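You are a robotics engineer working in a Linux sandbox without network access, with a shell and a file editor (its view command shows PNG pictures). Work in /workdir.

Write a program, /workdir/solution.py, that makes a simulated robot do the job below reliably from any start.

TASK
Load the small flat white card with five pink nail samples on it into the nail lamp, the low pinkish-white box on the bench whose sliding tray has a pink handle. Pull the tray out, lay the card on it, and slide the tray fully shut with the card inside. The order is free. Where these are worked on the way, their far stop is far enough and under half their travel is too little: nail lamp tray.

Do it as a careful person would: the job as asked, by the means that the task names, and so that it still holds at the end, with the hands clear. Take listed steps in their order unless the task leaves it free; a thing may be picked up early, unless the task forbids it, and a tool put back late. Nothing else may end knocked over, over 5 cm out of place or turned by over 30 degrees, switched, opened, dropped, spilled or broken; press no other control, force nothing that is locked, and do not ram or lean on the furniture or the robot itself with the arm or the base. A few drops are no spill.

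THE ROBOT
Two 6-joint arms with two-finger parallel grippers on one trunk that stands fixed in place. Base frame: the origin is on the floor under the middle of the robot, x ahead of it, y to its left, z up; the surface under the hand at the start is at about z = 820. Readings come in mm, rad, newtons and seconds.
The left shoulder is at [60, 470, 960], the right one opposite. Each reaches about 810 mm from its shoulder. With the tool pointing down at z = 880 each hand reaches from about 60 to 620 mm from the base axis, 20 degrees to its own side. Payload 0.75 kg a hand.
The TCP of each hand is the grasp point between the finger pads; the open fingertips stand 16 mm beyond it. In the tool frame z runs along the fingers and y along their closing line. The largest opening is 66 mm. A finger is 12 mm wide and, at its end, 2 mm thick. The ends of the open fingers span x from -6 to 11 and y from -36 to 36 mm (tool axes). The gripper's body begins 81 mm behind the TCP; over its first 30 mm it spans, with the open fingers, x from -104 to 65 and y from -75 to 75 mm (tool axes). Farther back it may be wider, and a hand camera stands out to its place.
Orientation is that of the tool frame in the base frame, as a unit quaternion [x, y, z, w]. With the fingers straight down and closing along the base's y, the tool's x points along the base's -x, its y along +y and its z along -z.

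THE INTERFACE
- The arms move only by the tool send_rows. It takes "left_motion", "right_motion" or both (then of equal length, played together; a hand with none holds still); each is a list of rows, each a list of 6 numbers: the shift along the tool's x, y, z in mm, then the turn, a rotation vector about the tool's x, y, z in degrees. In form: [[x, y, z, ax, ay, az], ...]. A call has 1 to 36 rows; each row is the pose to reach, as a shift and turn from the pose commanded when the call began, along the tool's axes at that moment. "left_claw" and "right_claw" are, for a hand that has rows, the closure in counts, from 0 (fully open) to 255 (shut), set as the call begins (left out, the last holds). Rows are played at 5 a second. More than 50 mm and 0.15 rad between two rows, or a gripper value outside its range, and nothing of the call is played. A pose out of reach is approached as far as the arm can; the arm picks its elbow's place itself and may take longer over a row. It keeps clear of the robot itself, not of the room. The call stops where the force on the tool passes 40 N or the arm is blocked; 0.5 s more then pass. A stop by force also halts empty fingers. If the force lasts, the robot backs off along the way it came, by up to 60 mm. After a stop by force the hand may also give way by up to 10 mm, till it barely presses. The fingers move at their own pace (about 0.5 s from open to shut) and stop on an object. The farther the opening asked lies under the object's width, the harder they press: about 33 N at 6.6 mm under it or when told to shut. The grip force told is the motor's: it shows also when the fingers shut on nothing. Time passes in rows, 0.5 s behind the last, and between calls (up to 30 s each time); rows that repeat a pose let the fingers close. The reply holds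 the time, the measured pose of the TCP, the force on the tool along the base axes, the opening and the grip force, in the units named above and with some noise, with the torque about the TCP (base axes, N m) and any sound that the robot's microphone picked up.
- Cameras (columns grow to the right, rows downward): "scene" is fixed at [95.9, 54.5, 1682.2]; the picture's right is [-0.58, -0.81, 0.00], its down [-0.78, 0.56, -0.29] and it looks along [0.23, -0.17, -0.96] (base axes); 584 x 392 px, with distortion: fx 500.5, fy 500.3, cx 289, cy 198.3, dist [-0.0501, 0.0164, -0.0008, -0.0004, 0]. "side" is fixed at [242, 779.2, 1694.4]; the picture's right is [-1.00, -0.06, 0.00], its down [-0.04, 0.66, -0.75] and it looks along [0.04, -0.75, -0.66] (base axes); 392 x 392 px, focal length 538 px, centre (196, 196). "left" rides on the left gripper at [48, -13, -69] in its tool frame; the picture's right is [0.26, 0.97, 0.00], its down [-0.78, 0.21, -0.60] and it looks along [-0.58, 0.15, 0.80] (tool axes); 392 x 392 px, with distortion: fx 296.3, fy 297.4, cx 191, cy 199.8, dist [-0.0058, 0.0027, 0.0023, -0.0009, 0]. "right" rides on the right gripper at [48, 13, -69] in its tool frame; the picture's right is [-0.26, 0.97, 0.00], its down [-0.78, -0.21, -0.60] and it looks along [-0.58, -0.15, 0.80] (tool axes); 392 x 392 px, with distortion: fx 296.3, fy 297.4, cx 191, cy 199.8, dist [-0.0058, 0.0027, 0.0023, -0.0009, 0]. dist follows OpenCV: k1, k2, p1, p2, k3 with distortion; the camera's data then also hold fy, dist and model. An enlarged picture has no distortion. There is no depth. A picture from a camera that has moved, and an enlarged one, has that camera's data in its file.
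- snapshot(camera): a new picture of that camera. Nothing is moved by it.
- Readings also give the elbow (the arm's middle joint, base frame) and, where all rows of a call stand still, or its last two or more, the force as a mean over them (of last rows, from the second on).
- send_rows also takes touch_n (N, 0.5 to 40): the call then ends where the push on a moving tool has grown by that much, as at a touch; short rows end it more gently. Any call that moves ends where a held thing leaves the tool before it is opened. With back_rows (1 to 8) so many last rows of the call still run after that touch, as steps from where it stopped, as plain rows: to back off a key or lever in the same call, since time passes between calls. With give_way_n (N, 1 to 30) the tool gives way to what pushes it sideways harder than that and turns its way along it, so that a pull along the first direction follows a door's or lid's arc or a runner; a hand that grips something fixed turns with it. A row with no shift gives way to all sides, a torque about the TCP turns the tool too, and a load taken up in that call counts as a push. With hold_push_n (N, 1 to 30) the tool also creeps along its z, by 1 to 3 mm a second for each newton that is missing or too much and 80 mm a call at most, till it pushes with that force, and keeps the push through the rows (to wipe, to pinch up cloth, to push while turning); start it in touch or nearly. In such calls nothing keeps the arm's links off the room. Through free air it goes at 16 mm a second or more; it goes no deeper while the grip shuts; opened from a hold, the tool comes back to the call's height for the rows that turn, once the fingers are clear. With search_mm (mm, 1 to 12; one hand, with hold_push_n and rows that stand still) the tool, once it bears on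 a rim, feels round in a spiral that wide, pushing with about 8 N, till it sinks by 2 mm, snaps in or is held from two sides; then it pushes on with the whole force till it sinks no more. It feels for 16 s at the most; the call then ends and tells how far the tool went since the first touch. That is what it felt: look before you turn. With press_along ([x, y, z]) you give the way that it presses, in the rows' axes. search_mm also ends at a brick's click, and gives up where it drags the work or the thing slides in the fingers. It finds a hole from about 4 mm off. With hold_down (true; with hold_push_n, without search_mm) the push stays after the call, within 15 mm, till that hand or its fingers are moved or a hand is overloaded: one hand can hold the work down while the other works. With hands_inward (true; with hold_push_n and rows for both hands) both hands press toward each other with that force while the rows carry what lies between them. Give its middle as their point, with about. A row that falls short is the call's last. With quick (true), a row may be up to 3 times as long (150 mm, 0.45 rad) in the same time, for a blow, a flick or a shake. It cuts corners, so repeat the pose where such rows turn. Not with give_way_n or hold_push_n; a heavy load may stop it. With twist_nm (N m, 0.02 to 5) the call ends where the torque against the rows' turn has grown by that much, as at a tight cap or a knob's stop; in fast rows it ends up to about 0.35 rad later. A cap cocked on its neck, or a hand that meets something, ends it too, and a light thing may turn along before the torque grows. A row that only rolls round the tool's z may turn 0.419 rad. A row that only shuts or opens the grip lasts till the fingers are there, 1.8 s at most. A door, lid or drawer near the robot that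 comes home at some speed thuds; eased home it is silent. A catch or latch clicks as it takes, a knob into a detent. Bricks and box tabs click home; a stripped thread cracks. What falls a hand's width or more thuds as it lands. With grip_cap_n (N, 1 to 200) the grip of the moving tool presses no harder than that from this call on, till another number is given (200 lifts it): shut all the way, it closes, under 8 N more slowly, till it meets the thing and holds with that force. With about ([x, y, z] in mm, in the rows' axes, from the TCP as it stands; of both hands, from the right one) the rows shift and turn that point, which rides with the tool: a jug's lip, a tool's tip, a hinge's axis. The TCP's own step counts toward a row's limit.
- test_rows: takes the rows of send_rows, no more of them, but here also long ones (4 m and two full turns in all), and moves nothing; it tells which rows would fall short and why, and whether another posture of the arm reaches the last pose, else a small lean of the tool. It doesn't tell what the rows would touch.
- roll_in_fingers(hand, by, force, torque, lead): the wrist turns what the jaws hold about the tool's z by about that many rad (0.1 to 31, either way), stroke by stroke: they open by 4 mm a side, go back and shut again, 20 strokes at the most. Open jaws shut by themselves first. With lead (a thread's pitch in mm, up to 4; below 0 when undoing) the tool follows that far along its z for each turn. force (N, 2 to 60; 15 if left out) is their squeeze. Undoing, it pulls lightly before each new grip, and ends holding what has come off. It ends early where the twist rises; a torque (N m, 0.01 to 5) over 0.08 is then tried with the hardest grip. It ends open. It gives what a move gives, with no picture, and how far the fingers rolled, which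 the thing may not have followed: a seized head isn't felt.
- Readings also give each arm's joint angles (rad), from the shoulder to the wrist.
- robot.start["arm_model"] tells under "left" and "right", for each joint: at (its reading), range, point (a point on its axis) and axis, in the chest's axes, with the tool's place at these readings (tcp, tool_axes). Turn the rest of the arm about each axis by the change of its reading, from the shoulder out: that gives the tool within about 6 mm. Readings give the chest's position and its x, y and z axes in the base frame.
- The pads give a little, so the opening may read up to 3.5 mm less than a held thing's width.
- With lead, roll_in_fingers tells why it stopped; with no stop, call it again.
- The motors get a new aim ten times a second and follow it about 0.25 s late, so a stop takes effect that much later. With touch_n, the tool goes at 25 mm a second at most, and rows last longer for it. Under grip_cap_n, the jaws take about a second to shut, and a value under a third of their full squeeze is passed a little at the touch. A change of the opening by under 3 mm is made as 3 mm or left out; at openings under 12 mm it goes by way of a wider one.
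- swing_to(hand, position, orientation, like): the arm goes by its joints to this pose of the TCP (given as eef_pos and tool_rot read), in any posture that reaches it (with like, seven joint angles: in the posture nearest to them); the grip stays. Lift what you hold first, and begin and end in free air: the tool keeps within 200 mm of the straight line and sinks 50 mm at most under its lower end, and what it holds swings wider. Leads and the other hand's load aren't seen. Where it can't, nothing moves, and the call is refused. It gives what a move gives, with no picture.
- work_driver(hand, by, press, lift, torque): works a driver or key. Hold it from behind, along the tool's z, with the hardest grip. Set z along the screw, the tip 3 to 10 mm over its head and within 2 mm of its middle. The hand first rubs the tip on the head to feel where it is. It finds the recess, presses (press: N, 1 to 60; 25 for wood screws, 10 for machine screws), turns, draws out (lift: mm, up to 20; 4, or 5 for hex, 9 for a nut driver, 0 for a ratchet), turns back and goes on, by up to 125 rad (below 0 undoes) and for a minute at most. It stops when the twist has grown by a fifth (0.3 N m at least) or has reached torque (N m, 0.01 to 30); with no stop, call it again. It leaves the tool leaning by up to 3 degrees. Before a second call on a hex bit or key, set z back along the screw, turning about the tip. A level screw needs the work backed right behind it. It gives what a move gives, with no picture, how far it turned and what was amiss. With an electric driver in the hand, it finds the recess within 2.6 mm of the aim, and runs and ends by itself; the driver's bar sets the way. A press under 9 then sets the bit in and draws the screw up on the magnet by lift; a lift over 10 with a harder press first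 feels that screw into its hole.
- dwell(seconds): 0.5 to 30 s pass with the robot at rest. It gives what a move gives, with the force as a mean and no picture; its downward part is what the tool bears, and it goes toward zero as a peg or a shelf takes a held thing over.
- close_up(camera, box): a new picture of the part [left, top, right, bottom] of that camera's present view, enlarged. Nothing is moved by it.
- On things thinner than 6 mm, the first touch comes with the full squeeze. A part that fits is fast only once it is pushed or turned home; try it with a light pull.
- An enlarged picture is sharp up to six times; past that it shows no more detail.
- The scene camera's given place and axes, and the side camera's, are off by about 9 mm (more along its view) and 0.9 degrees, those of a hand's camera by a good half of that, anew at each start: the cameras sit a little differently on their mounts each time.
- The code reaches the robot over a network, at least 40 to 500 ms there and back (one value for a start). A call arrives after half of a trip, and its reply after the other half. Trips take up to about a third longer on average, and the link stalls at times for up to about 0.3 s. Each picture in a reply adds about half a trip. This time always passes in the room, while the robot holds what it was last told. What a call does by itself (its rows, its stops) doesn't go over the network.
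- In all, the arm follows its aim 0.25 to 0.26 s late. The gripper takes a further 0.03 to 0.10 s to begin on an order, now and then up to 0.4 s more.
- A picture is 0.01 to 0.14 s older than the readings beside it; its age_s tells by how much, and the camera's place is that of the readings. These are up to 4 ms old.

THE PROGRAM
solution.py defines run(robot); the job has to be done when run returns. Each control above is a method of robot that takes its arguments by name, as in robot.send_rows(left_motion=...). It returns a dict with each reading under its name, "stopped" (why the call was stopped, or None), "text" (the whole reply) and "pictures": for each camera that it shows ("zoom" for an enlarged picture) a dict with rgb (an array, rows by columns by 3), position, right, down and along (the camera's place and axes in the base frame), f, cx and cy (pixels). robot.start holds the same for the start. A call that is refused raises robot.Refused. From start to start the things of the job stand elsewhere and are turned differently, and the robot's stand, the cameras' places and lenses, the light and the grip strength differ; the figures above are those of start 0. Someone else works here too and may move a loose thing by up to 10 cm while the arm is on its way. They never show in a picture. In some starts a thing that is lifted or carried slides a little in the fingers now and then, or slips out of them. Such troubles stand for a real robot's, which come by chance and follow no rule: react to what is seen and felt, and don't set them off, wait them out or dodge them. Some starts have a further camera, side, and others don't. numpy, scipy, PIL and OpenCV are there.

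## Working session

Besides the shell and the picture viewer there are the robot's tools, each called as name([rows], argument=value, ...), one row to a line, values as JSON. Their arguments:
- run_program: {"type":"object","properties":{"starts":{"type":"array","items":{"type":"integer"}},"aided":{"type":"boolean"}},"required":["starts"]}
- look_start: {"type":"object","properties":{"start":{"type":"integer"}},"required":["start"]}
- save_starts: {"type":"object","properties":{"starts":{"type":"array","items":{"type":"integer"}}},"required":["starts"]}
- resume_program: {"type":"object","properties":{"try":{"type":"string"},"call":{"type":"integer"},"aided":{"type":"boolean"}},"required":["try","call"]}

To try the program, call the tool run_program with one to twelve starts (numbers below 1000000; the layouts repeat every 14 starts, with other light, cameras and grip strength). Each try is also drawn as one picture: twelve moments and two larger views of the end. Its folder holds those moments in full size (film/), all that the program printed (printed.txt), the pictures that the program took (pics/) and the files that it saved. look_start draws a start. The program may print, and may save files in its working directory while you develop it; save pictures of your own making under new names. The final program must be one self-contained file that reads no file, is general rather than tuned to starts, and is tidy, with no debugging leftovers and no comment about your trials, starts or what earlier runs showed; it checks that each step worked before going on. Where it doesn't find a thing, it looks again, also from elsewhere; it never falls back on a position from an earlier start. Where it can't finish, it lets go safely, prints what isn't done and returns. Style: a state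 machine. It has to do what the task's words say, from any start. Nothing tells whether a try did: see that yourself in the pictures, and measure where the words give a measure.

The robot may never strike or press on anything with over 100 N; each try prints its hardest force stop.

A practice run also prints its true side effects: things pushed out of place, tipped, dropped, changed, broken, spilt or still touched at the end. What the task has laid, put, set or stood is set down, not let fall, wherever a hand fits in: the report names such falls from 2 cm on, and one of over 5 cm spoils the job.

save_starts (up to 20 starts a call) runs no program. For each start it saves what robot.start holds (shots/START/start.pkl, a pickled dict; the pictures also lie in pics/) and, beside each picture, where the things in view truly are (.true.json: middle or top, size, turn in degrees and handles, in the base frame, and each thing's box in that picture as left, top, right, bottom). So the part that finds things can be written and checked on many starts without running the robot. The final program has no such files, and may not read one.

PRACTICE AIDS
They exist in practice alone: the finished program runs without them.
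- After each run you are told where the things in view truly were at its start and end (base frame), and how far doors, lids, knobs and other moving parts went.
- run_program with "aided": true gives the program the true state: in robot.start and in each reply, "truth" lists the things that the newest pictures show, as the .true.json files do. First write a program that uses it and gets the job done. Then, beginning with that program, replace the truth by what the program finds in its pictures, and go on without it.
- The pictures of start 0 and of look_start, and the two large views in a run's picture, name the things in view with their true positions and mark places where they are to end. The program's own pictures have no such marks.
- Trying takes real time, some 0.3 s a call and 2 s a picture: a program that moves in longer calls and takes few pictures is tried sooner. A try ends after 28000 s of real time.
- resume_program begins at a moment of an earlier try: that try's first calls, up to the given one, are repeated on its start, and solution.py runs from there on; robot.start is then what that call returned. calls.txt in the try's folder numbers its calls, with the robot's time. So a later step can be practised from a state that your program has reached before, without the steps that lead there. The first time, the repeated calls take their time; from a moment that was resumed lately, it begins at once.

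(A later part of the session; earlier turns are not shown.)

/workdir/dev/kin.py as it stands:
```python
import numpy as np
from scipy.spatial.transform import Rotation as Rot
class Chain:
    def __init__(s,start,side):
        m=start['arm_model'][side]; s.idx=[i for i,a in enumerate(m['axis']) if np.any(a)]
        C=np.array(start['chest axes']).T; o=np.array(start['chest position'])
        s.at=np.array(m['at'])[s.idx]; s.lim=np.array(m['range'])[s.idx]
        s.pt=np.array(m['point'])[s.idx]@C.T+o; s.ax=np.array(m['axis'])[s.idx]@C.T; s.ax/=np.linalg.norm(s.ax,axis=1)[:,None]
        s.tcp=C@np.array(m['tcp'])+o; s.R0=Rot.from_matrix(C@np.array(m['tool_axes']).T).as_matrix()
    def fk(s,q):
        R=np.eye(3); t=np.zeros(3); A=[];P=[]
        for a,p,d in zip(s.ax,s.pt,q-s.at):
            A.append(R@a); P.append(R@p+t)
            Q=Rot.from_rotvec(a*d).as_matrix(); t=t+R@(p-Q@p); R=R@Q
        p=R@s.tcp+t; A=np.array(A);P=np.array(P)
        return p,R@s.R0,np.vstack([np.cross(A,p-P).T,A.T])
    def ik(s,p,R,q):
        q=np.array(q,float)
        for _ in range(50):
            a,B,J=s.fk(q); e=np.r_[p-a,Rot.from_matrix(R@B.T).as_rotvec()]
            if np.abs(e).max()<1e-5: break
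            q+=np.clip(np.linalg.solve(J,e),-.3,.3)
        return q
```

```bash
cd /workdir/dev; cat > v0.py <<'E'
import itertools, math
import cv2, numpy as np
from scipy.spatial.transform import Rotation

def rotvec(v): return Rotation.from_rotvec(v).as_matrix()
def turn_of(R): return Rotation.from_matrix(R).as_rotvec()

class View:
    def __init__(self, picture):
        self.rgb = picture["rgb"].astype(np.float32)
        self.origin = np.array(picture["position"], float)
        self.axes = Rotation.from_matrix(np.column_stack([picture["right"], picture["down"], picture["along"]])).as_matrix()
        self.focal = np.array([picture["f"], picture.get("fy", picture["f"])])
        self.centre = np.array([picture["cx"], picture["cy"]])-PIX
        self.dist = np.array(picture.get("dist", np.zeros(5)), float)
    def depth(self, pts): return (pts - self.origin) @ self.axes[:, 2]
    def project(self, pts):
        local = (pts - self.origin) @ self.axes
        z = np.maximum(local[..., 2], 1e-3)
        x, y = np.clip(local[..., 0] / z, -1.5, 1.5), np.clip(local[..., 1] / z, -1.5, 1.5)
        k1, k2, p1, p2, k3 = self.dist
        r2 = x * x + y * y
        g = 1 + r2 * (k1 + r2 * (k2 + r2 * k3))
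        return np.stack([x * g + 2 * p1 * x * y + p2 * (r2 + 2 * x * x), y * g + p1 * (r2 + 2 * y * y) + 2 * p2 * x * y], -1) * self.focal + self.centre
PIX=0.5
def sample(img, px):
    px=px.astype(np.float32)
    return cv2.remap(img, px[...,0], px[...,1], cv2.INTER_LINEAR, borderMode=cv2.BORDER_CONSTANT, borderValue=[np.nan]*4)

def box(size, centre=(0,0,0)):
    return np.array(list(itertools.product((-.5,.5),repeat=3)))*size+centre

def outline(view, verts, R, t, spacing=5., radius=0., margin=3.):
    """points (model frame) on the silhouette of a convex body, and outward normals (px)"""
    px=view.project(verts@R.T+t)
    hull=cv2.convexHull(px.astype(np.float32),returnPoints=False).ravel(); mid=px.mean(0)
    P=[];N=[]
    for a,b in zip(hull,np.roll(hull,-1)):
        d=px[b]-px[a]; L=np.linalg.norm(d)
        if L<2*margin: continue
        n=np.array([d[1],-d[0]])/L; n*=np.sign(n@(px[a]-mid))
        s=np.linspace(margin/L,1-margin/L,int(min(L/spacing,60))+1)[:,None]
        X=verts[a]+s*(verts[b]-verts[a])
        if radius:
            m=np.cross(R@(verts[b]-verts[a]),R@verts[a]+t-view.origin); m=R.T@m/np.linalg.norm(m); m*=np.sign(m@(verts[a]-verts.mean(0)))
            X=X+radius*m
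        P.append(X); N.append(np.tile(n,(len(X),1)))
    return np.vstack(P),np.vstack(N)

def edges(feature, px, N, span, smooth=1.0):
    """offset along N of the steepest fall of feature, and its size"""
    s=np.arange(-span-3,span+3.01,.5)
    T=np.c_[-N[:,1],N[:,0]]
    prof=sum(sample(feature,px[:,None]+s[None,:,None]*N[:,None]+k*T[:,None]) for k in (-1.5,0,1.5))/3
    from scipy.ndimage import gaussian_filter1d
    g=np.nan_to_num(-gaussian_filter1d(prof,2*smooth,axis=1,order=1,truncate=3)*2,nan=0.)
    i=np.argmax(g[:,6:-6]*np.exp(-.25*(s[6:-6]/span)**2),1)+6; r=np.arange(len(px))
    a,b,c=g[r,i-1],g[r,i],g[r,i+1]
    off=s[i]+.5*np.clip(.5*(a-c)/np.minimum(a-2*b+c,-1e-9),-1,1)
    return off,np.where(np.isfinite(prof[r,np.minimum(i+6,len(s)-1)]+prof[r,i-6]),b,0)

def fit(view, parts, R, t, spans, sig_t, sig_r, dbg=None):
    """parts: list of (function(R,t)->(P,N), feature, min strength)"""
    R0,t0=R,t; prior=1/np.r_[np.broadcast_to(sig_t,3),np.broadcast_to(sig_r,3)]
    for span in spans:
        P=[];N=[];Q=[];tot=0
        for fn,feat,thr in parts:
            p,n=fn(R,t); px=view.project(p@R.T+t); off,st=edges(feat,px,n,span); ok=st>thr; tot+=len(p)
            P.append(p[ok]);N.append(n[ok]);Q.append((px+off[:,None]*n)[ok])
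        P,N,Q=np.vstack(P),np.vstack(N),np.vstack(Q)
        if len(P)<8: return R,t,0,9
        for it in range(5):
            X=P@R.T; px=view.project(X+t); e=((Q-px)*N).sum(1)
            J=np.stack([((view.project(X+t+.01*d)-px)*N).sum(1)*100 for d in np.eye(3)],1); J=np.c_[J,np.cross(X,J)]
            sc=max(.7,span/(1+2*it)); w=1/(1+(e/sc)**2)**2/.5**2/4
            H=J.T@(J*w[:,None])+np.diag(prior**2)
            d=np.linalg.solve(H,J.T@(w*e)-prior**2*np.r_[t-t0,turn_of(R@R0.T)])
            t=t+d[:3]; R=rotvec(d[3:])@R
    if dbg is not None: dbg.update(Q=Q,px=px,e=e,H=H)
    good=np.abs(e)<1.5
    return R,t,good.sum()/tot,np.sqrt(np.mean(e[good]**2)) if good.any() else 9

def draw(view,dbg,k=1,gamma=.7):
    im=cv2.resize((255*(view.rgb[:,:,::-1]/255)**gamma).astype(np.uint8),None,fx=k,fy=k,interpolation=cv2.INTER_CUBIC)
    for q,p,e in zip(dbg.get('Q',[]),dbg.get('px',[]),dbg.get('e',[])):
        cv2.circle(im,tuple(int(round((v+.5)*k-.5)) for v in q),1,(0,255,0) if abs(e)<1.5 else (0,0,255),-1)
    return im
E
cat > t1.py <<'E'
import pickle,os,sys
from v0 import *
np.set_printoptions(precision=2,suppress=True,linewidth=200)
def finger(sign,w=66,L=22,s=float(sys.argv[1]),x0=0):
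    return np.array([[x0+a*(5+.25*l),sign*(w/2+b*(1.3+s*l)),16-l] for a in(-1,1) for b in(0,1) for l in(0,L)])
ss=sorted(int(x) for x in os.listdir('../shots')); tiles=[]; T=[]
for s in ss:
    d=pickle.load(open(f'../shots/{s}/start.pkl','rb'))
    for side in ('left','right'):
        v=View(d['pictures'][side]); R=Rotation.from_quat(d[side+'_tool_rot']).as_matrix(); p=np.array(d[side+'_eef_pos'])
        v.origin=R.T@(v.origin-p); v.axes=R.T@v.axes
        f=-np.log(cv2.GaussianBlur(v.rgb.mean(2),(0,0),.8)+10)
        def fn(R,t):
            o=[outline(v,finger(sg),R,t,spacing=3) for sg in(-1,1)]; P=np.vstack([a for a,b in o]); N=np.vstack([b for a,b in o]); k=P[:,2]>-5.9
            return P[k],N[k]
        P,N=fn(np.eye(3),np.zeros(3))
        G=np.array(list(itertools.product(np.arange(-14,14.1,1),np.arange(-12,12.1,1),np.arange(-12,12.1,3))))@v.axes.T
        px=v.project(P[::3][None]+G[:,None]); n=N[::3]
        sc=np.nan_to_num(np.clip(sample(f,px-3*n)-sample(f,px+3*n),-.5,.5)).mean(1); t=G[sc.argmax()]
        dbg={}; Rr,t,g,rms=fit(v,[(fn,f,.03)],np.eye(3),t,[6,3,3],30,1e-5,dbg)
        T.append([*t,g,rms,sc.max(),side=='left'])
        if g<.9 or len(tiles)<2: tiles.append(draw(v,dbg)[60:260])
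T=np.array(T); 
for k in(0,1): print(np.median(T[T[:,-1]==k],0),T[T[:,-1]==k].mean(0),T[T[:,-1]==k].std(0))
print(np.sort(T[:,3])[:12]); print(np.abs(T[:,:3]).max(0))
tiles=(tiles+[tiles[0]*0]*4)[:min(12,(len(tiles)+3)//4*4)]
cv2.imwrite('../pics/a.png',np.vstack([np.hstack(tiles[i:i+4]) for i in range(0,len(tiles),4)]))
E
for s in .2 .25 .35 .3; do echo $s; python3 t1.py $s; done
```

```text
.2
[ 2.36  1.16 -0.66  0.84  0.64  0.5   0.  ] [ 2.96  0.74 -0.94  0.79  0.63  0.49  0.  ] [3.79 3.36 4.26 0.09 0.06 0.01 0.  ]
[ 3.12 -0.11 -1.16  0.79  0.66  0.48  1.  ] [ 4.18 -0.15 -0.36  0.79  0.66  0.46  1.  ] [4.19 3.48 4.57 0.07 0.09 0.05 0.  ]
[0.59 0.63 0.65 0.66 0.67 0.69 0.69 0.69 0.7  0.7  0.71 0.71]
[12.13 10.15  9.1 ]
.25
[ 2.36  1.16 -0.37  0.8   0.6   0.5   0.  ] [ 2.93  0.76 -1.08  0.77  0.62  0.49  0.  ] [3.79 3.34 4.13 0.11 0.09 0.01 0.  ]
[ 2.99 -0.08 -0.88  0.78  0.61  0.48  1.  ] [ 4.1  -0.14 -0.51  0.77  0.62  0.46  1.  ] [4.2  3.46 4.6  0.07 0.07 0.05 0.  ]
[0.58 0.58 0.59 0.61 0.61 0.62 0.65 0.66 0.68 0.69 0.71 0.72]
[12.02 10.13  8.94]
.35
[ 2.2   1.   -1.32  0.74  0.57  0.49  0.  ] [ 2.82  0.72 -1.74  0.74  0.6   0.49  0.  ] [3.73 3.37 4.04 0.07 0.1  0.02 0.  ]
[ 2.94  0.06 -0.9   0.75  0.66  0.48  1.  ] [ 3.96 -0.11 -1.12  0.75  0.66  0.45  1.  ] [4.21 3.48 4.73 0.06 0.1  0.04 0.  ]
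[0.62 0.62 0.63 0.64 0.65 0.65 0.65 0.65 0.66 0.67 0.68 0.69]
[11.91 10.13  9.09]
.3
[ 2.28  1.09 -1.14  0.78  0.55  0.5   0.  ] [ 2.88  0.75 -1.37  0.75  0.56  0.49  0.  ] [3.76 3.33 4.11 0.09 0.12 0.01 0.  ]
[ 2.9  -0.02 -0.74  0.76  0.62  0.48  1.  ] [ 4.02 -0.11 -0.75  0.76  0.61  0.46  1.  ] [4.19 3.46 4.69 0.06 0.08 0.04 0.  ]
[0.6  0.61 0.61 0.61 0.61 0.62 0.63 0.64 0.7  0.71 0.71 0.71]
[11.92 10.13  8.29]
```

```bash
cd /workdir/dev; cat > t1.py <<'E'
import pickle,os,sys
from v0 import *
from scipy.optimize import minimize
np.set_printoptions(precision=3,suppress=True,linewidth=200)
def finger(sign,par,w=66,L=22):
    hw,s1,s2,th,s=par
    return np.array([[2.5+a*(hw+(s1 if a>0 else s2)*l),sign*(w/2+b*(th+s*l)),16-l] for a in(-1,1) for b in(0,1) for l in(0,L)])
ss=sorted(int(x) for x in os.listdir('../shots')); D=[]
par=np.array([5,.25,.25,1.3,.25])
def mk(v,par):
    def fn(R,t):
        o=[outline(v,finger(sg,par),R,t,spacing=3) for sg in(-1,1)]; P=np.vstack([a for a,b in o]); N=np.vstack([b for a,b in o]); k=P[:,2]>-5.9
        return P[k],N[k]
    return fn
for s in ss:
    d=pickle.load(open(f'../shots/{s}/start.pkl','rb'))
    for side in ('left','right'):
        v=View(d['pictures'][side]); R=Rotation.from_quat(d[side+'_tool_rot']).as_matrix(); p=np.array(d[side+'_eef_pos'])
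        v.origin=R.T@(v.origin-p); v.axes=R.T@v.axes
        f=-np.log(cv2.GaussianBlur(v.rgb.mean(2),(0,0),.8)+10)
        P,N=mk(v,par)(np.eye(3),np.zeros(3))
        G=np.array(list(itertools.product(np.arange(-14,14.1,1),np.arange(-12,12.1,1),np.arange(-12,12.1,3))))@v.axes.T
        px=v.project(P[::3][None]+G[:,None]); n=N[::3]
        sc=np.nan_to_num(np.clip(sample(f,px-3*n)-sample(f,px+3*n),-.5,.5)).mean(1); t=G[sc.argmax()]
        D.append((v,-cv2.GaussianBlur(v.rgb.mean(2),(0,0),.5),t))
def cost(par,show=False):
    c=[];T=[];tiles=[]
    for v,f,t in (D if show else D[1::4]+D[0::8]):
        dbg={}; Rr,t,g,rms=fit(v,[(mk(v,par),f,3)],np.eye(3),t,[6,3],30,1e-5,dbg); c.append(np.minimum(dbg['e']**2,2).mean()); T.append([*t,g,rms])
        if show and (g<.9 or len(tiles)<2): tiles.append(draw(v,dbg)[60:260])
    if show:
        T=np.array(T); print(np.median(T,0),T.mean(0),T.std(0),np.sort(T[:,3])[:12])
        tiles=(tiles+[tiles[0]*0]*4)[:min(8,(len(tiles)+3)//4*4)]
        cv2.imwrite('../pics/a.png',np.vstack([np.hstack(tiles[i:i+4]) for i in range(0,len(tiles),4)]))
    return np.mean(c)
r=minimize(cost,par,method='Nelder-Mead',options=dict(maxfev=200,initial_simplex=np.vstack([par,par+np.diag([.3,.04,.04,.3,.04])]))); print(r.x,r.fun); cost(r.x,True)
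E
time python3 t1.py
```

```text
[4.96  0.2   0.191 1.585 0.449] 0.3827335404775867
[-0.262  0.789  0.001  0.892  0.485] [ 0.601  0.295 -0.062  0.877  0.489] [4.074 3.481 4.361 0.084 0.128] [0.644 0.716 0.727 0.734 0.748 0.75  0.759 0.764 0.771 0.781 0.796 0.816]
real	0m19.458s
user	0m19.422s
sys	0m0.232s
```

View /workdir/pics/a.png

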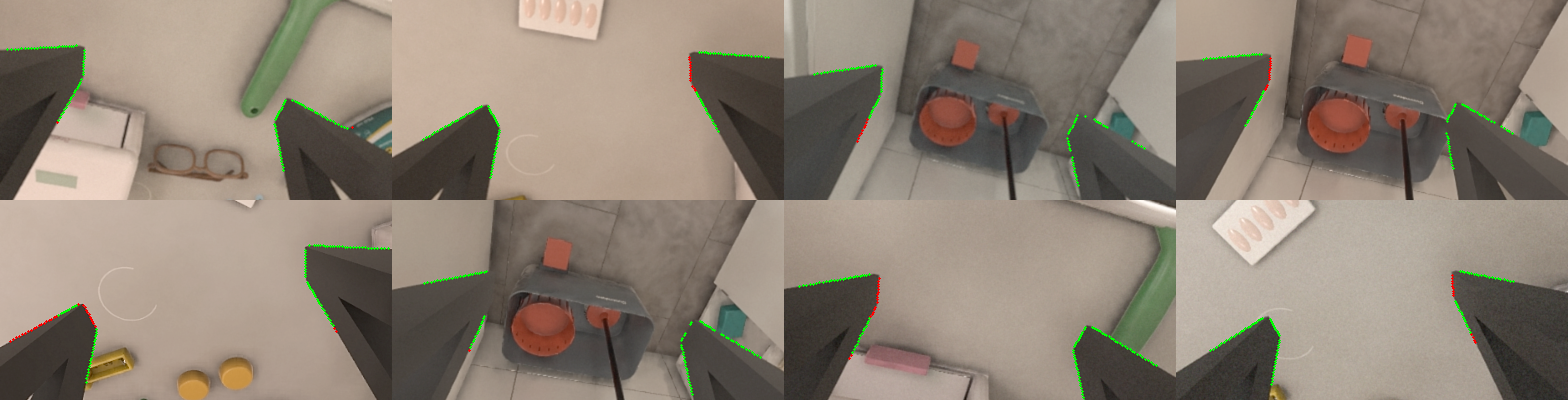

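```bash
cd /workdir/dev; sed -i 's/\[6,3\],30,1e-5,dbg/[6,3,3],30,.012,dbg/; s/T.append(\[\*t,g,rms\])/T.append([*t,g,rms,*np.degrees(turn_of(Rr))])/' t1.py; sed -i 's/^par=np.array.*/par=np.array([5,.2,.2,1.4,.4])/' t1.py; time python3 t1.py
```

```text
[4.939 0.287 0.161 1.828 0.198] 0.07287168432821153
[-0.606  0.483  0.447  1.     0.223  0.026  0.26  -0.01 ] [0.266 0.294 0.326 0.976 0.234 0.032 0.365 0.   ] [4.012 3.475 4.469 0.051 0.075 0.939 0.443 0.32 ] [0.747 0.857 0.87  0.876 0.878 0.896 0.904 0.926 0.955 0.978 0.981 0.988]
real	0m28.263s
user	0m28.266s
sys	0m0.199s
```

```bash
cd /workdir/dev; python3 - <<'E'
s=open('t1.py').read()
s=s.replace("hw,s1,s2,th,s=par","hw,s1,s2,th,s,k=par").replace("sign*(w/2+b*(th+s*l))","sign*(w/2+k*l+b*(th+s*l))")
s=s.replace("par=np.array([5,.2,.2,1.4,.4])","par=np.array([5,.26,.18,1.4,.25,0])").replace("[.3,.04,.04,.3,.04]","[.1,.02,.02,.2,.04,.02]").replace("maxfev=200","maxfev=500")
s=s.replace("c.append(np.minimum(dbg['e']**2,2).mean())","c.append(np.minimum(dbg['e']**2,.5).mean()+.02*(np.degrees(turn_of(Rr))**2).sum())")
s=s.replace("T=np.array(T); print(np.median(T,0),T.mean(0),T.std(0),np.sort(T[:,3])[:12])","T=np.array(T); [print(T[k::2].mean(0),T[k::2].std(0)) for k in (0,1)]; print(np.sort(T[:,3])[:12])")
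s=s.replace("D[1::4]+D[0::8]","D[1::4]+D[0::4]")
open('t1.py','w').write(s)
E
time python3 t1.py
```

```text
[4.979 0.208 0.326 1.684 0.335 0.082] 0.017590965496257126
[ 1.1    0.046  0.337  0.952  0.13  -0.059  0.006  0.044] [4.249 3.501 4.661 0.056 0.038 0.269 0.234 0.208]
[-0.18   0.541 -0.045  0.995  0.097  0.105  0.026 -0.078] [3.861 3.386 4.278 0.013 0.028 0.27  0.226 0.303]
[0.811 0.855 0.857 0.88  0.885 0.904 0.914 0.929 0.939 0.95  0.959 0.96 ]
real	1m5.811s
user	1m5.567s
sys	0m0.198s
```

```bash
cd /workdir/dev; cat >> v0.py <<'E'

def finger(sign,w=66,L=22):
    return np.array([[2.5+a*(5+(.208 if a>0 else .326)*l),sign*(w/2+.082*l+b*(1.68+.335*l)),16-l] for a in(-1,1) for b in(0,1) for l in(0,L)])
def tool_view(pic,state,side,mount=None):
    v=View(pic); R=Rotation.from_quat(state[side+'_tool_rot']).as_matrix(); p=np.array(state[side+'_eef_pos'])
    v.origin=R.T@(v.origin-p); v.axes=R.T@v.axes
    if mount is not None:
        v.origin=mount[0].T@(v.origin-mount[1]); v.axes=mount[0].T@v.axes
    return v,R,p
def calib(pic,state,side):
    v,_,_=tool_view(pic,state,side); w=state[side+'_width']
    def fn(R,t):
        o=[outline(v,finger(sg,w),R,t,spacing=3) for sg in(-1,1)]; P=np.vstack([a for a,b in o]); N=np.vstack([b for a,b in o]); k=P[:,2]>-5.9
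        return P[k],N[k]
    f=-np.log(cv2.GaussianBlur(v.rgb.mean(2),(0,0),.8)+10)
    P,N=fn(np.eye(3),np.zeros(3))
    G=np.array(list(itertools.product(np.arange(-16,16.1,1),np.arange(-14,14.1,1),np.arange(-15,15.1,3))))@v.axes.T
    px=v.project(P[::3][None]+G[:,None]); n=N[::3]
    sc=np.nan_to_num(np.clip(sample(f,px-3*n)-sample(f,px+3*n),-.5,.5)).mean(1); t=G[sc.argmax()]
    return fit(v,[(fn,-cv2.GaussianBlur(v.rgb.mean(2),(0,0),.5),3)],np.eye(3),t,[6,3,3],30,.008)
def finger_mask(v,w,grow=6):
    m=np.zeros(v.rgb.shape[:2],np.uint8)
    for sg in(-1,1): cv2.fillConvexPoly(m,cv2.convexHull(v.project(finger(sg,w,60)).astype(np.int32)),1)
    return cv2.dilate(m,np.ones((2*grow+1,)*2,np.uint8))>0
E
cat > t2.py <<'E'
import pickle,os,sys
from v0 import *
from scipy.optimize import minimize
np.set_printoptions(precision=2,suppress=True,linewidth=200)
for t,r in pickle.load(open('../runs/005_start0/log.pkl','rb')):
    if t=='open' and r['state']['right_width']>5:
        R,tt,g,rms=calib(r['pictures']['right'],r['state'],'right'); print(r['state']['right_width'],tt,np.degrees(turn_of(R)),round(g,2),round(rms,2))
LOG=pickle.load(open('../runs/004_start0/log.pkl','rb'))
Ls=[r for t,r in LOG if t=='L']
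R,tt,g,rms=calib(Ls[0]['pictures']['left'],Ls[0]['state'],'left'); mount=(R,tt); print(tt,g,rms)
H=np.array([482,50,845.]); D=[]
for r in Ls:
    v,Rt,p=tool_view(r['pictures']['left'],r['state'],'left',mount)
    f=cv2.GaussianBlur(v.rgb[...,0]-v.rgb[...,1],(0,0),.6); m=finger_mask(v,r['state']['left_width'])
    red=np.log((v.rgb[...,0]+10)/(v.rgb[...,1]+10)); mk=(cv2.GaussianBlur(red,(0,0),1.5)>np.median(red)+.25)&~m
    n,lab,st,cen=cv2.connectedComponentsWithStats(mk.astype(np.uint8)); k=1+st[1:,4].argmax()
    R0=Rt.T; t0=Rt.T@(H-p); d=v.axes@np.r_[(cen[k]-v.centre)/v.focal,1]; t0=v.origin+d*v.depth(t0)
    f[m]=np.nan; D.append((v,f,R0,t0,Rt,p))
def cost(par,show=False):
    c=[];tiles=[]
    for v,f,R0,t0,Rt,p in D:
        B=box(np.array([par[0],60,par[1]])-2*par[2]); dbg={}
        R,t,g,rms=fit(v,[(lambda R,t:outline(v,B,R,t,3,par[2]),f,3)],R0,t0,[14,8,4,3],30,.08,dbg); c.append(np.minimum(dbg['e']**2,1).mean())
        if show:
            sd=np.sqrt(np.diag(np.linalg.inv(dbg['H'])))*.2
            print(p,'err rot',np.degrees(turn_of(R.T@Rt.T)),'tcp err',H-R.T@t-p,'| no rot',H-Rt@t-p,round(g,2),round(rms,2),'sd',np.degrees(sd[3:]))
            tiles.append(draw(v,dbg)[:220])
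    if show: cv2.imwrite('../pics/a.png',np.hstack(tiles[:4]))
    return np.mean(c)
par=np.array([8,24,1.5])
r=minimize(cost,par,method='Nelder-Mead',options=dict(maxfev=70,initial_simplex=np.vstack([par,par+np.diag([.7,.7,.5])]))); print(r.x,r.fun,cost(par)); cost(r.x,True)
E
time python3 t2.py
```

```text
66.0 [2.31 2.32 0.8 ] [ 0.19 -0.12 -0.38] 1.0 0.08
48.8 [2.49 2.39 0.39] [ 0.25 -0.14 -0.38] 1.0 0.15
33.0 [2.47 2.34 0.71] [ 0.3  -0.2  -0.38] 1.0 0.19
15.8 [ 2.99  2.65 -0.83] [ 0.43 -0.18 -0.23] 1.0 0.34
[ 2.22 -2.58  1.34] 0.9636363636363636 0.2167691908524003
[ 7.04 24.07  2.07] 0.021238821511008456 0.03424964904232309
[ 329.8   80.4 1007. ] err rot [-0.58 -5.76  0.64] tcp err [ 0.18 -3.97  3.2 ] | no rot [17.83 -4.1  17.86] 1.0 0.11 sd [0.66 0.34 0.28]
[398.7  53.7 928.6] err rot [-0.41 -6.34  0.15] tcp err [ -5.15 -11.9    6.53] | no rot [  5.31 -12.36  15.69] 1.0 0.12 sd [0.46 0.26 0.17]
[423.9  50.2 911.6] err rot [-0.84 -6.15 -0.47] tcp err [ -7.15 -16.73   8.86] | no rot [  1.44 -18.38  15.15] 1.0 0.12 sd [0.34 0.23 0.09]
[419.1  52.7 896. ] err rot [-0.78 -6.19 -0.42] tcp err [ -6.91 -17.06   8.34] | no rot [ -0.01 -18.4   15.31] 1.0 0.14 sd [0.35 0.3  0.13]
[420.6  49.1 895.1] err rot [-0.57 -5.71 -0.  ] tcp err [ -5.79 -17.65   9.01] | no rot [  0.42 -18.27  15.22] 1.0 0.15 sd [0.35 0.28 0.13]
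[421.   50.  898.8] err rot [-0.62 -5.51 -0.11] tcp err [ -5.86 -17.71   8.82] | no rot [  0.49 -18.53  14.75] 1.0 0.13 sd [0.34 0.27 0.12]
[426.1  44.9 888.3] err rot [-0.43 -5.7  -0.29] tcp err [ -6.22 -16.45   8.7 ] | no rot [ -0.65 -17.16  14.44] 1.0 0.13 sd [0.34 0.27 0.13]
[425.3  59.8 891.2] err rot [-0.79 -6.19 -0.93] tcp err [ -5.96 -15.07   8.31] | no rot [  0.37 -16.82  14.65] 1.0 0.14 sd [0.34 0.26 0.14]
[434.5  33.8 916.9] err rot [ 0.07 -6.    0.71] tcp err [ -6.04 -16.21   7.96] | no rot [  2.2  -15.49  13.18] 1.0 0.13 sd [0.3  0.19 0.08]
[413.5  50.3 872.4] err rot [-0.84 -3.45 -0.52] tcp err [ -4.56 -17.48  10.71] | no rot [ -1.98 -18.72  14.77] 1.0 0.13 sd [0.37 0.37 0.2 ]
[425.7  46.8 925.5] err rot [-0.16 -6.62  0.69] tcp err [ -5.92 -17.     8.81] | no rot [  4.55 -16.56  15.35] 1.0 0.14 sd [0.33 0.2  0.07]
[428.5  41.9 897.7] err rot [-0.65 -5.61 -0.09] tcp err [ -5.97 -17.09   9.24] | no rot [  0.4  -17.91  14.47] 1.0 0.17 sd [0.32 0.25 0.1 ]
[420.4  65.3 911.9] err rot [-0.98 -6.17 -0.93] tcp err [ -7.44 -16.04   8.46] | no rot [  1.09 -18.44  15.41] 1.0 0.13 sd [0.37 0.22 0.11]
[424.9  45.1 903.1] err rot [-0.83 -5.99 -0.18] tcp err [ -6.41 -18.1    9.8 ] | no rot [  1.08 -19.31  15.72] 1.0 0.13 sd [0.32 0.26 0.08]
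[403.8  63.1 903. ] err rot [-0.43 -5.72 -0.21] tcp err [ -6.65 -16.73   7.3 ] | no rot [  0.29 -17.55  15.4 ] 1.0 0.14 sd [0.44 0.3  0.18]
[414.6  38.2 903.9] err rot [-0.92 -5.58 -0.29] tcp err [ -6.84 -18.04   8.74] | no rot [  0.22 -19.53  15.14] 1.0 0.13 sd [0.36 0.3  0.12]
[416.5  39.2 890.5] err rot [-0.76 -4.64  0.07] tcp err [ -4.96 -18.95  10.15] | no rot [ -0.29 -19.65  15.26] 1.0 0.12 sd [0.34 0.33 0.12]
[408.8  67.4 886. ] err rot [-0.8  -4.87 -0.55] tcp err [ -5.02 -17.57   9.2 ] | no rot [ -0.46 -19.05  15.66] 1.0 0.11 sd [0.41 0.33 0.18]
[416.4  69.2 898.9] err rot [-0.88 -6.32 -0.75] tcp err [ -6.61 -16.54   8.45] | no rot [  0.67 -18.46  16.05] 1.0 0.13 sd [0.38 0.26 0.13]
[438.5  49.  917.1] err rot [-0.44 -6.5   0.1 ] tcp err [ -7.01 -16.85   9.44] | no rot [  2.51 -17.42  14.5 ] 1.0 0.13 sd [0.29 0.17 0.06]
[445.1  48.2 886.2] err rot [-0.56 -5.31 -0.22] tcp err [ -5.75 -17.3    9.51] | no rot [ -0.81 -17.97  13.04] 1.0 0.13 sd [0.26 0.21 0.09]
[445.4  49.5 884.4] err rot [-0.66 -5.33 -0.46] tcp err [ -5.85 -17.24   9.38] | no rot [ -1.   -18.15  12.9 ] 0.97 0.25 sd [0.25 0.23 0.09]
[445.7  49.8 884.3] err rot [-0.75 -5.27 -0.68] tcp err [ -6.14 -17.05   9.55] | no rot [ -1.27 -18.19  13.  ] 1.0 0.23 sd [0.25 0.22 0.09]
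real	0m16.413s
user	0m16.230s
sys	0m0.181s
```

```bash
cd /workdir/dev; cat > t3.py <<'E'
import io,contextlib
src=open('t2.py').read().split("def cost")[0]
with contextlib.redirect_stdout(io.StringIO()): exec(src)
from kin import Chain
ch=Chain(LOG[0][1],'left'); A=[];b=[]
for (v,f,R0,t0,Rt,p),r in zip(D,Ls):
    B=box(np.array([7,60,24])-4); dbg={}
    R,t,g,rms=fit(v,[(lambda R,t:outline(v,B,R,t,3,2),f,3)],R0,t0,[14,8,4,3],30,.08,dbg)
    q=np.array(r['state']['left_joint angles'])[ch.idx]; J=ch.fk(q)[2]
    A.append(J*np.r_[1,1,1,100,100,100][:,None]); b.append(np.r_[H-R.T@t-p,100*turn_of(R.T@Rt.T)])
    if len(A)<4: print(q)
A=np.vstack(A);b=np.concatenate(b)
x=np.linalg.lstsq(A,b,rcond=None)[0]; print(np.degrees(x)); print((b-A@x).reshape(-1,6)[:6]); print(np.degrees([np.linalg.solve(A[6*i:6*i+6],b[6*i:6*i+6]) for i in range(12)]))
E
python3 t3.py
```

```text
[ 1.09  0.28  1.42 -0.32  1.29  1.16]
[ 1.05  0.5   1.39 -0.52  1.04  1.26]
[ 1.06  0.55  1.44 -0.77  0.93  1.48]
[ 3.1   0.66 -0.39 -7.4   0.44  7.22]
[[-0.72  1.   -1.29 -3.65  0.53 -3.9 ]
 [-1.67 -0.57 -0.15 -1.6  -1.16 -1.59]
 [-0.93  0.3  -0.43 -0.09 -1.14 -0.23]
 [-0.93  0.17 -0.94  0.04 -1.2   0.21]
 [ 0.3  -0.5  -0.19  0.34 -0.32  0.8 ]
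 [ 0.39 -0.45 -0.37  0.32 -0.11  0.66]]
[[ 2.43 -1.13  2.44 -5.95 -3.12  5.11]
 [ 3.26 -0.24  1.39 -7.98 -1.64  7.68]
 [ 3.34  0.46  0.36 -8.5   0.01  8.3 ]
 [ 3.4   0.66  0.14 -8.55  0.3   8.53]
 [ 3.24  1.02 -0.89 -7.6   1.06  7.6 ]
 [ 3.18  1.   -0.88 -7.43  0.97  7.39]
 [ 3.21  0.64 -0.27 -8.08  0.45  7.79]
 [ 3.18 -0.07  1.25 -8.68 -1.1   8.28]
 [ 3.39  1.03 -0.81 -8.34  0.84  8.02]
 [ 2.51  0.86 -1.98 -4.47  1.44  4.52]
 [ 3.46  1.24 -1.   -7.86  1.07  7.69]
 [ 3.1   0.87 -0.73 -7.48  0.83  7.35]]
```

```bash
cd /workdir/dev; python3 - <<'E'
import cv2,numpy as np,glob
fs=['../runs/003_start0/pics/023_right.png','../runs/003_start0/pics/021_right.png','../shots/5/pics/000_right.png','../shots/7/pics/000_right.png']
top=[];bot=[]
for f in fs:
    im=cv2.imread(f)[:230]; g=cv2.GaussianBlur(im.astype(np.float32),(0,0),1)
    r=np.log((g[...,2]+10)/(g[...,1]+10)); r-=np.median(r)
    top.append(im); bot.append(cv2.cvtColor(np.clip(100+r*700,0,255).astype(np.uint8),cv2.COLOR_GRAY2BGR))
cv2.imwrite('../pics/a.png',np.vstack([np.hstack(top),np.hstack(bot)]))
E
```

```text
(no output)
```

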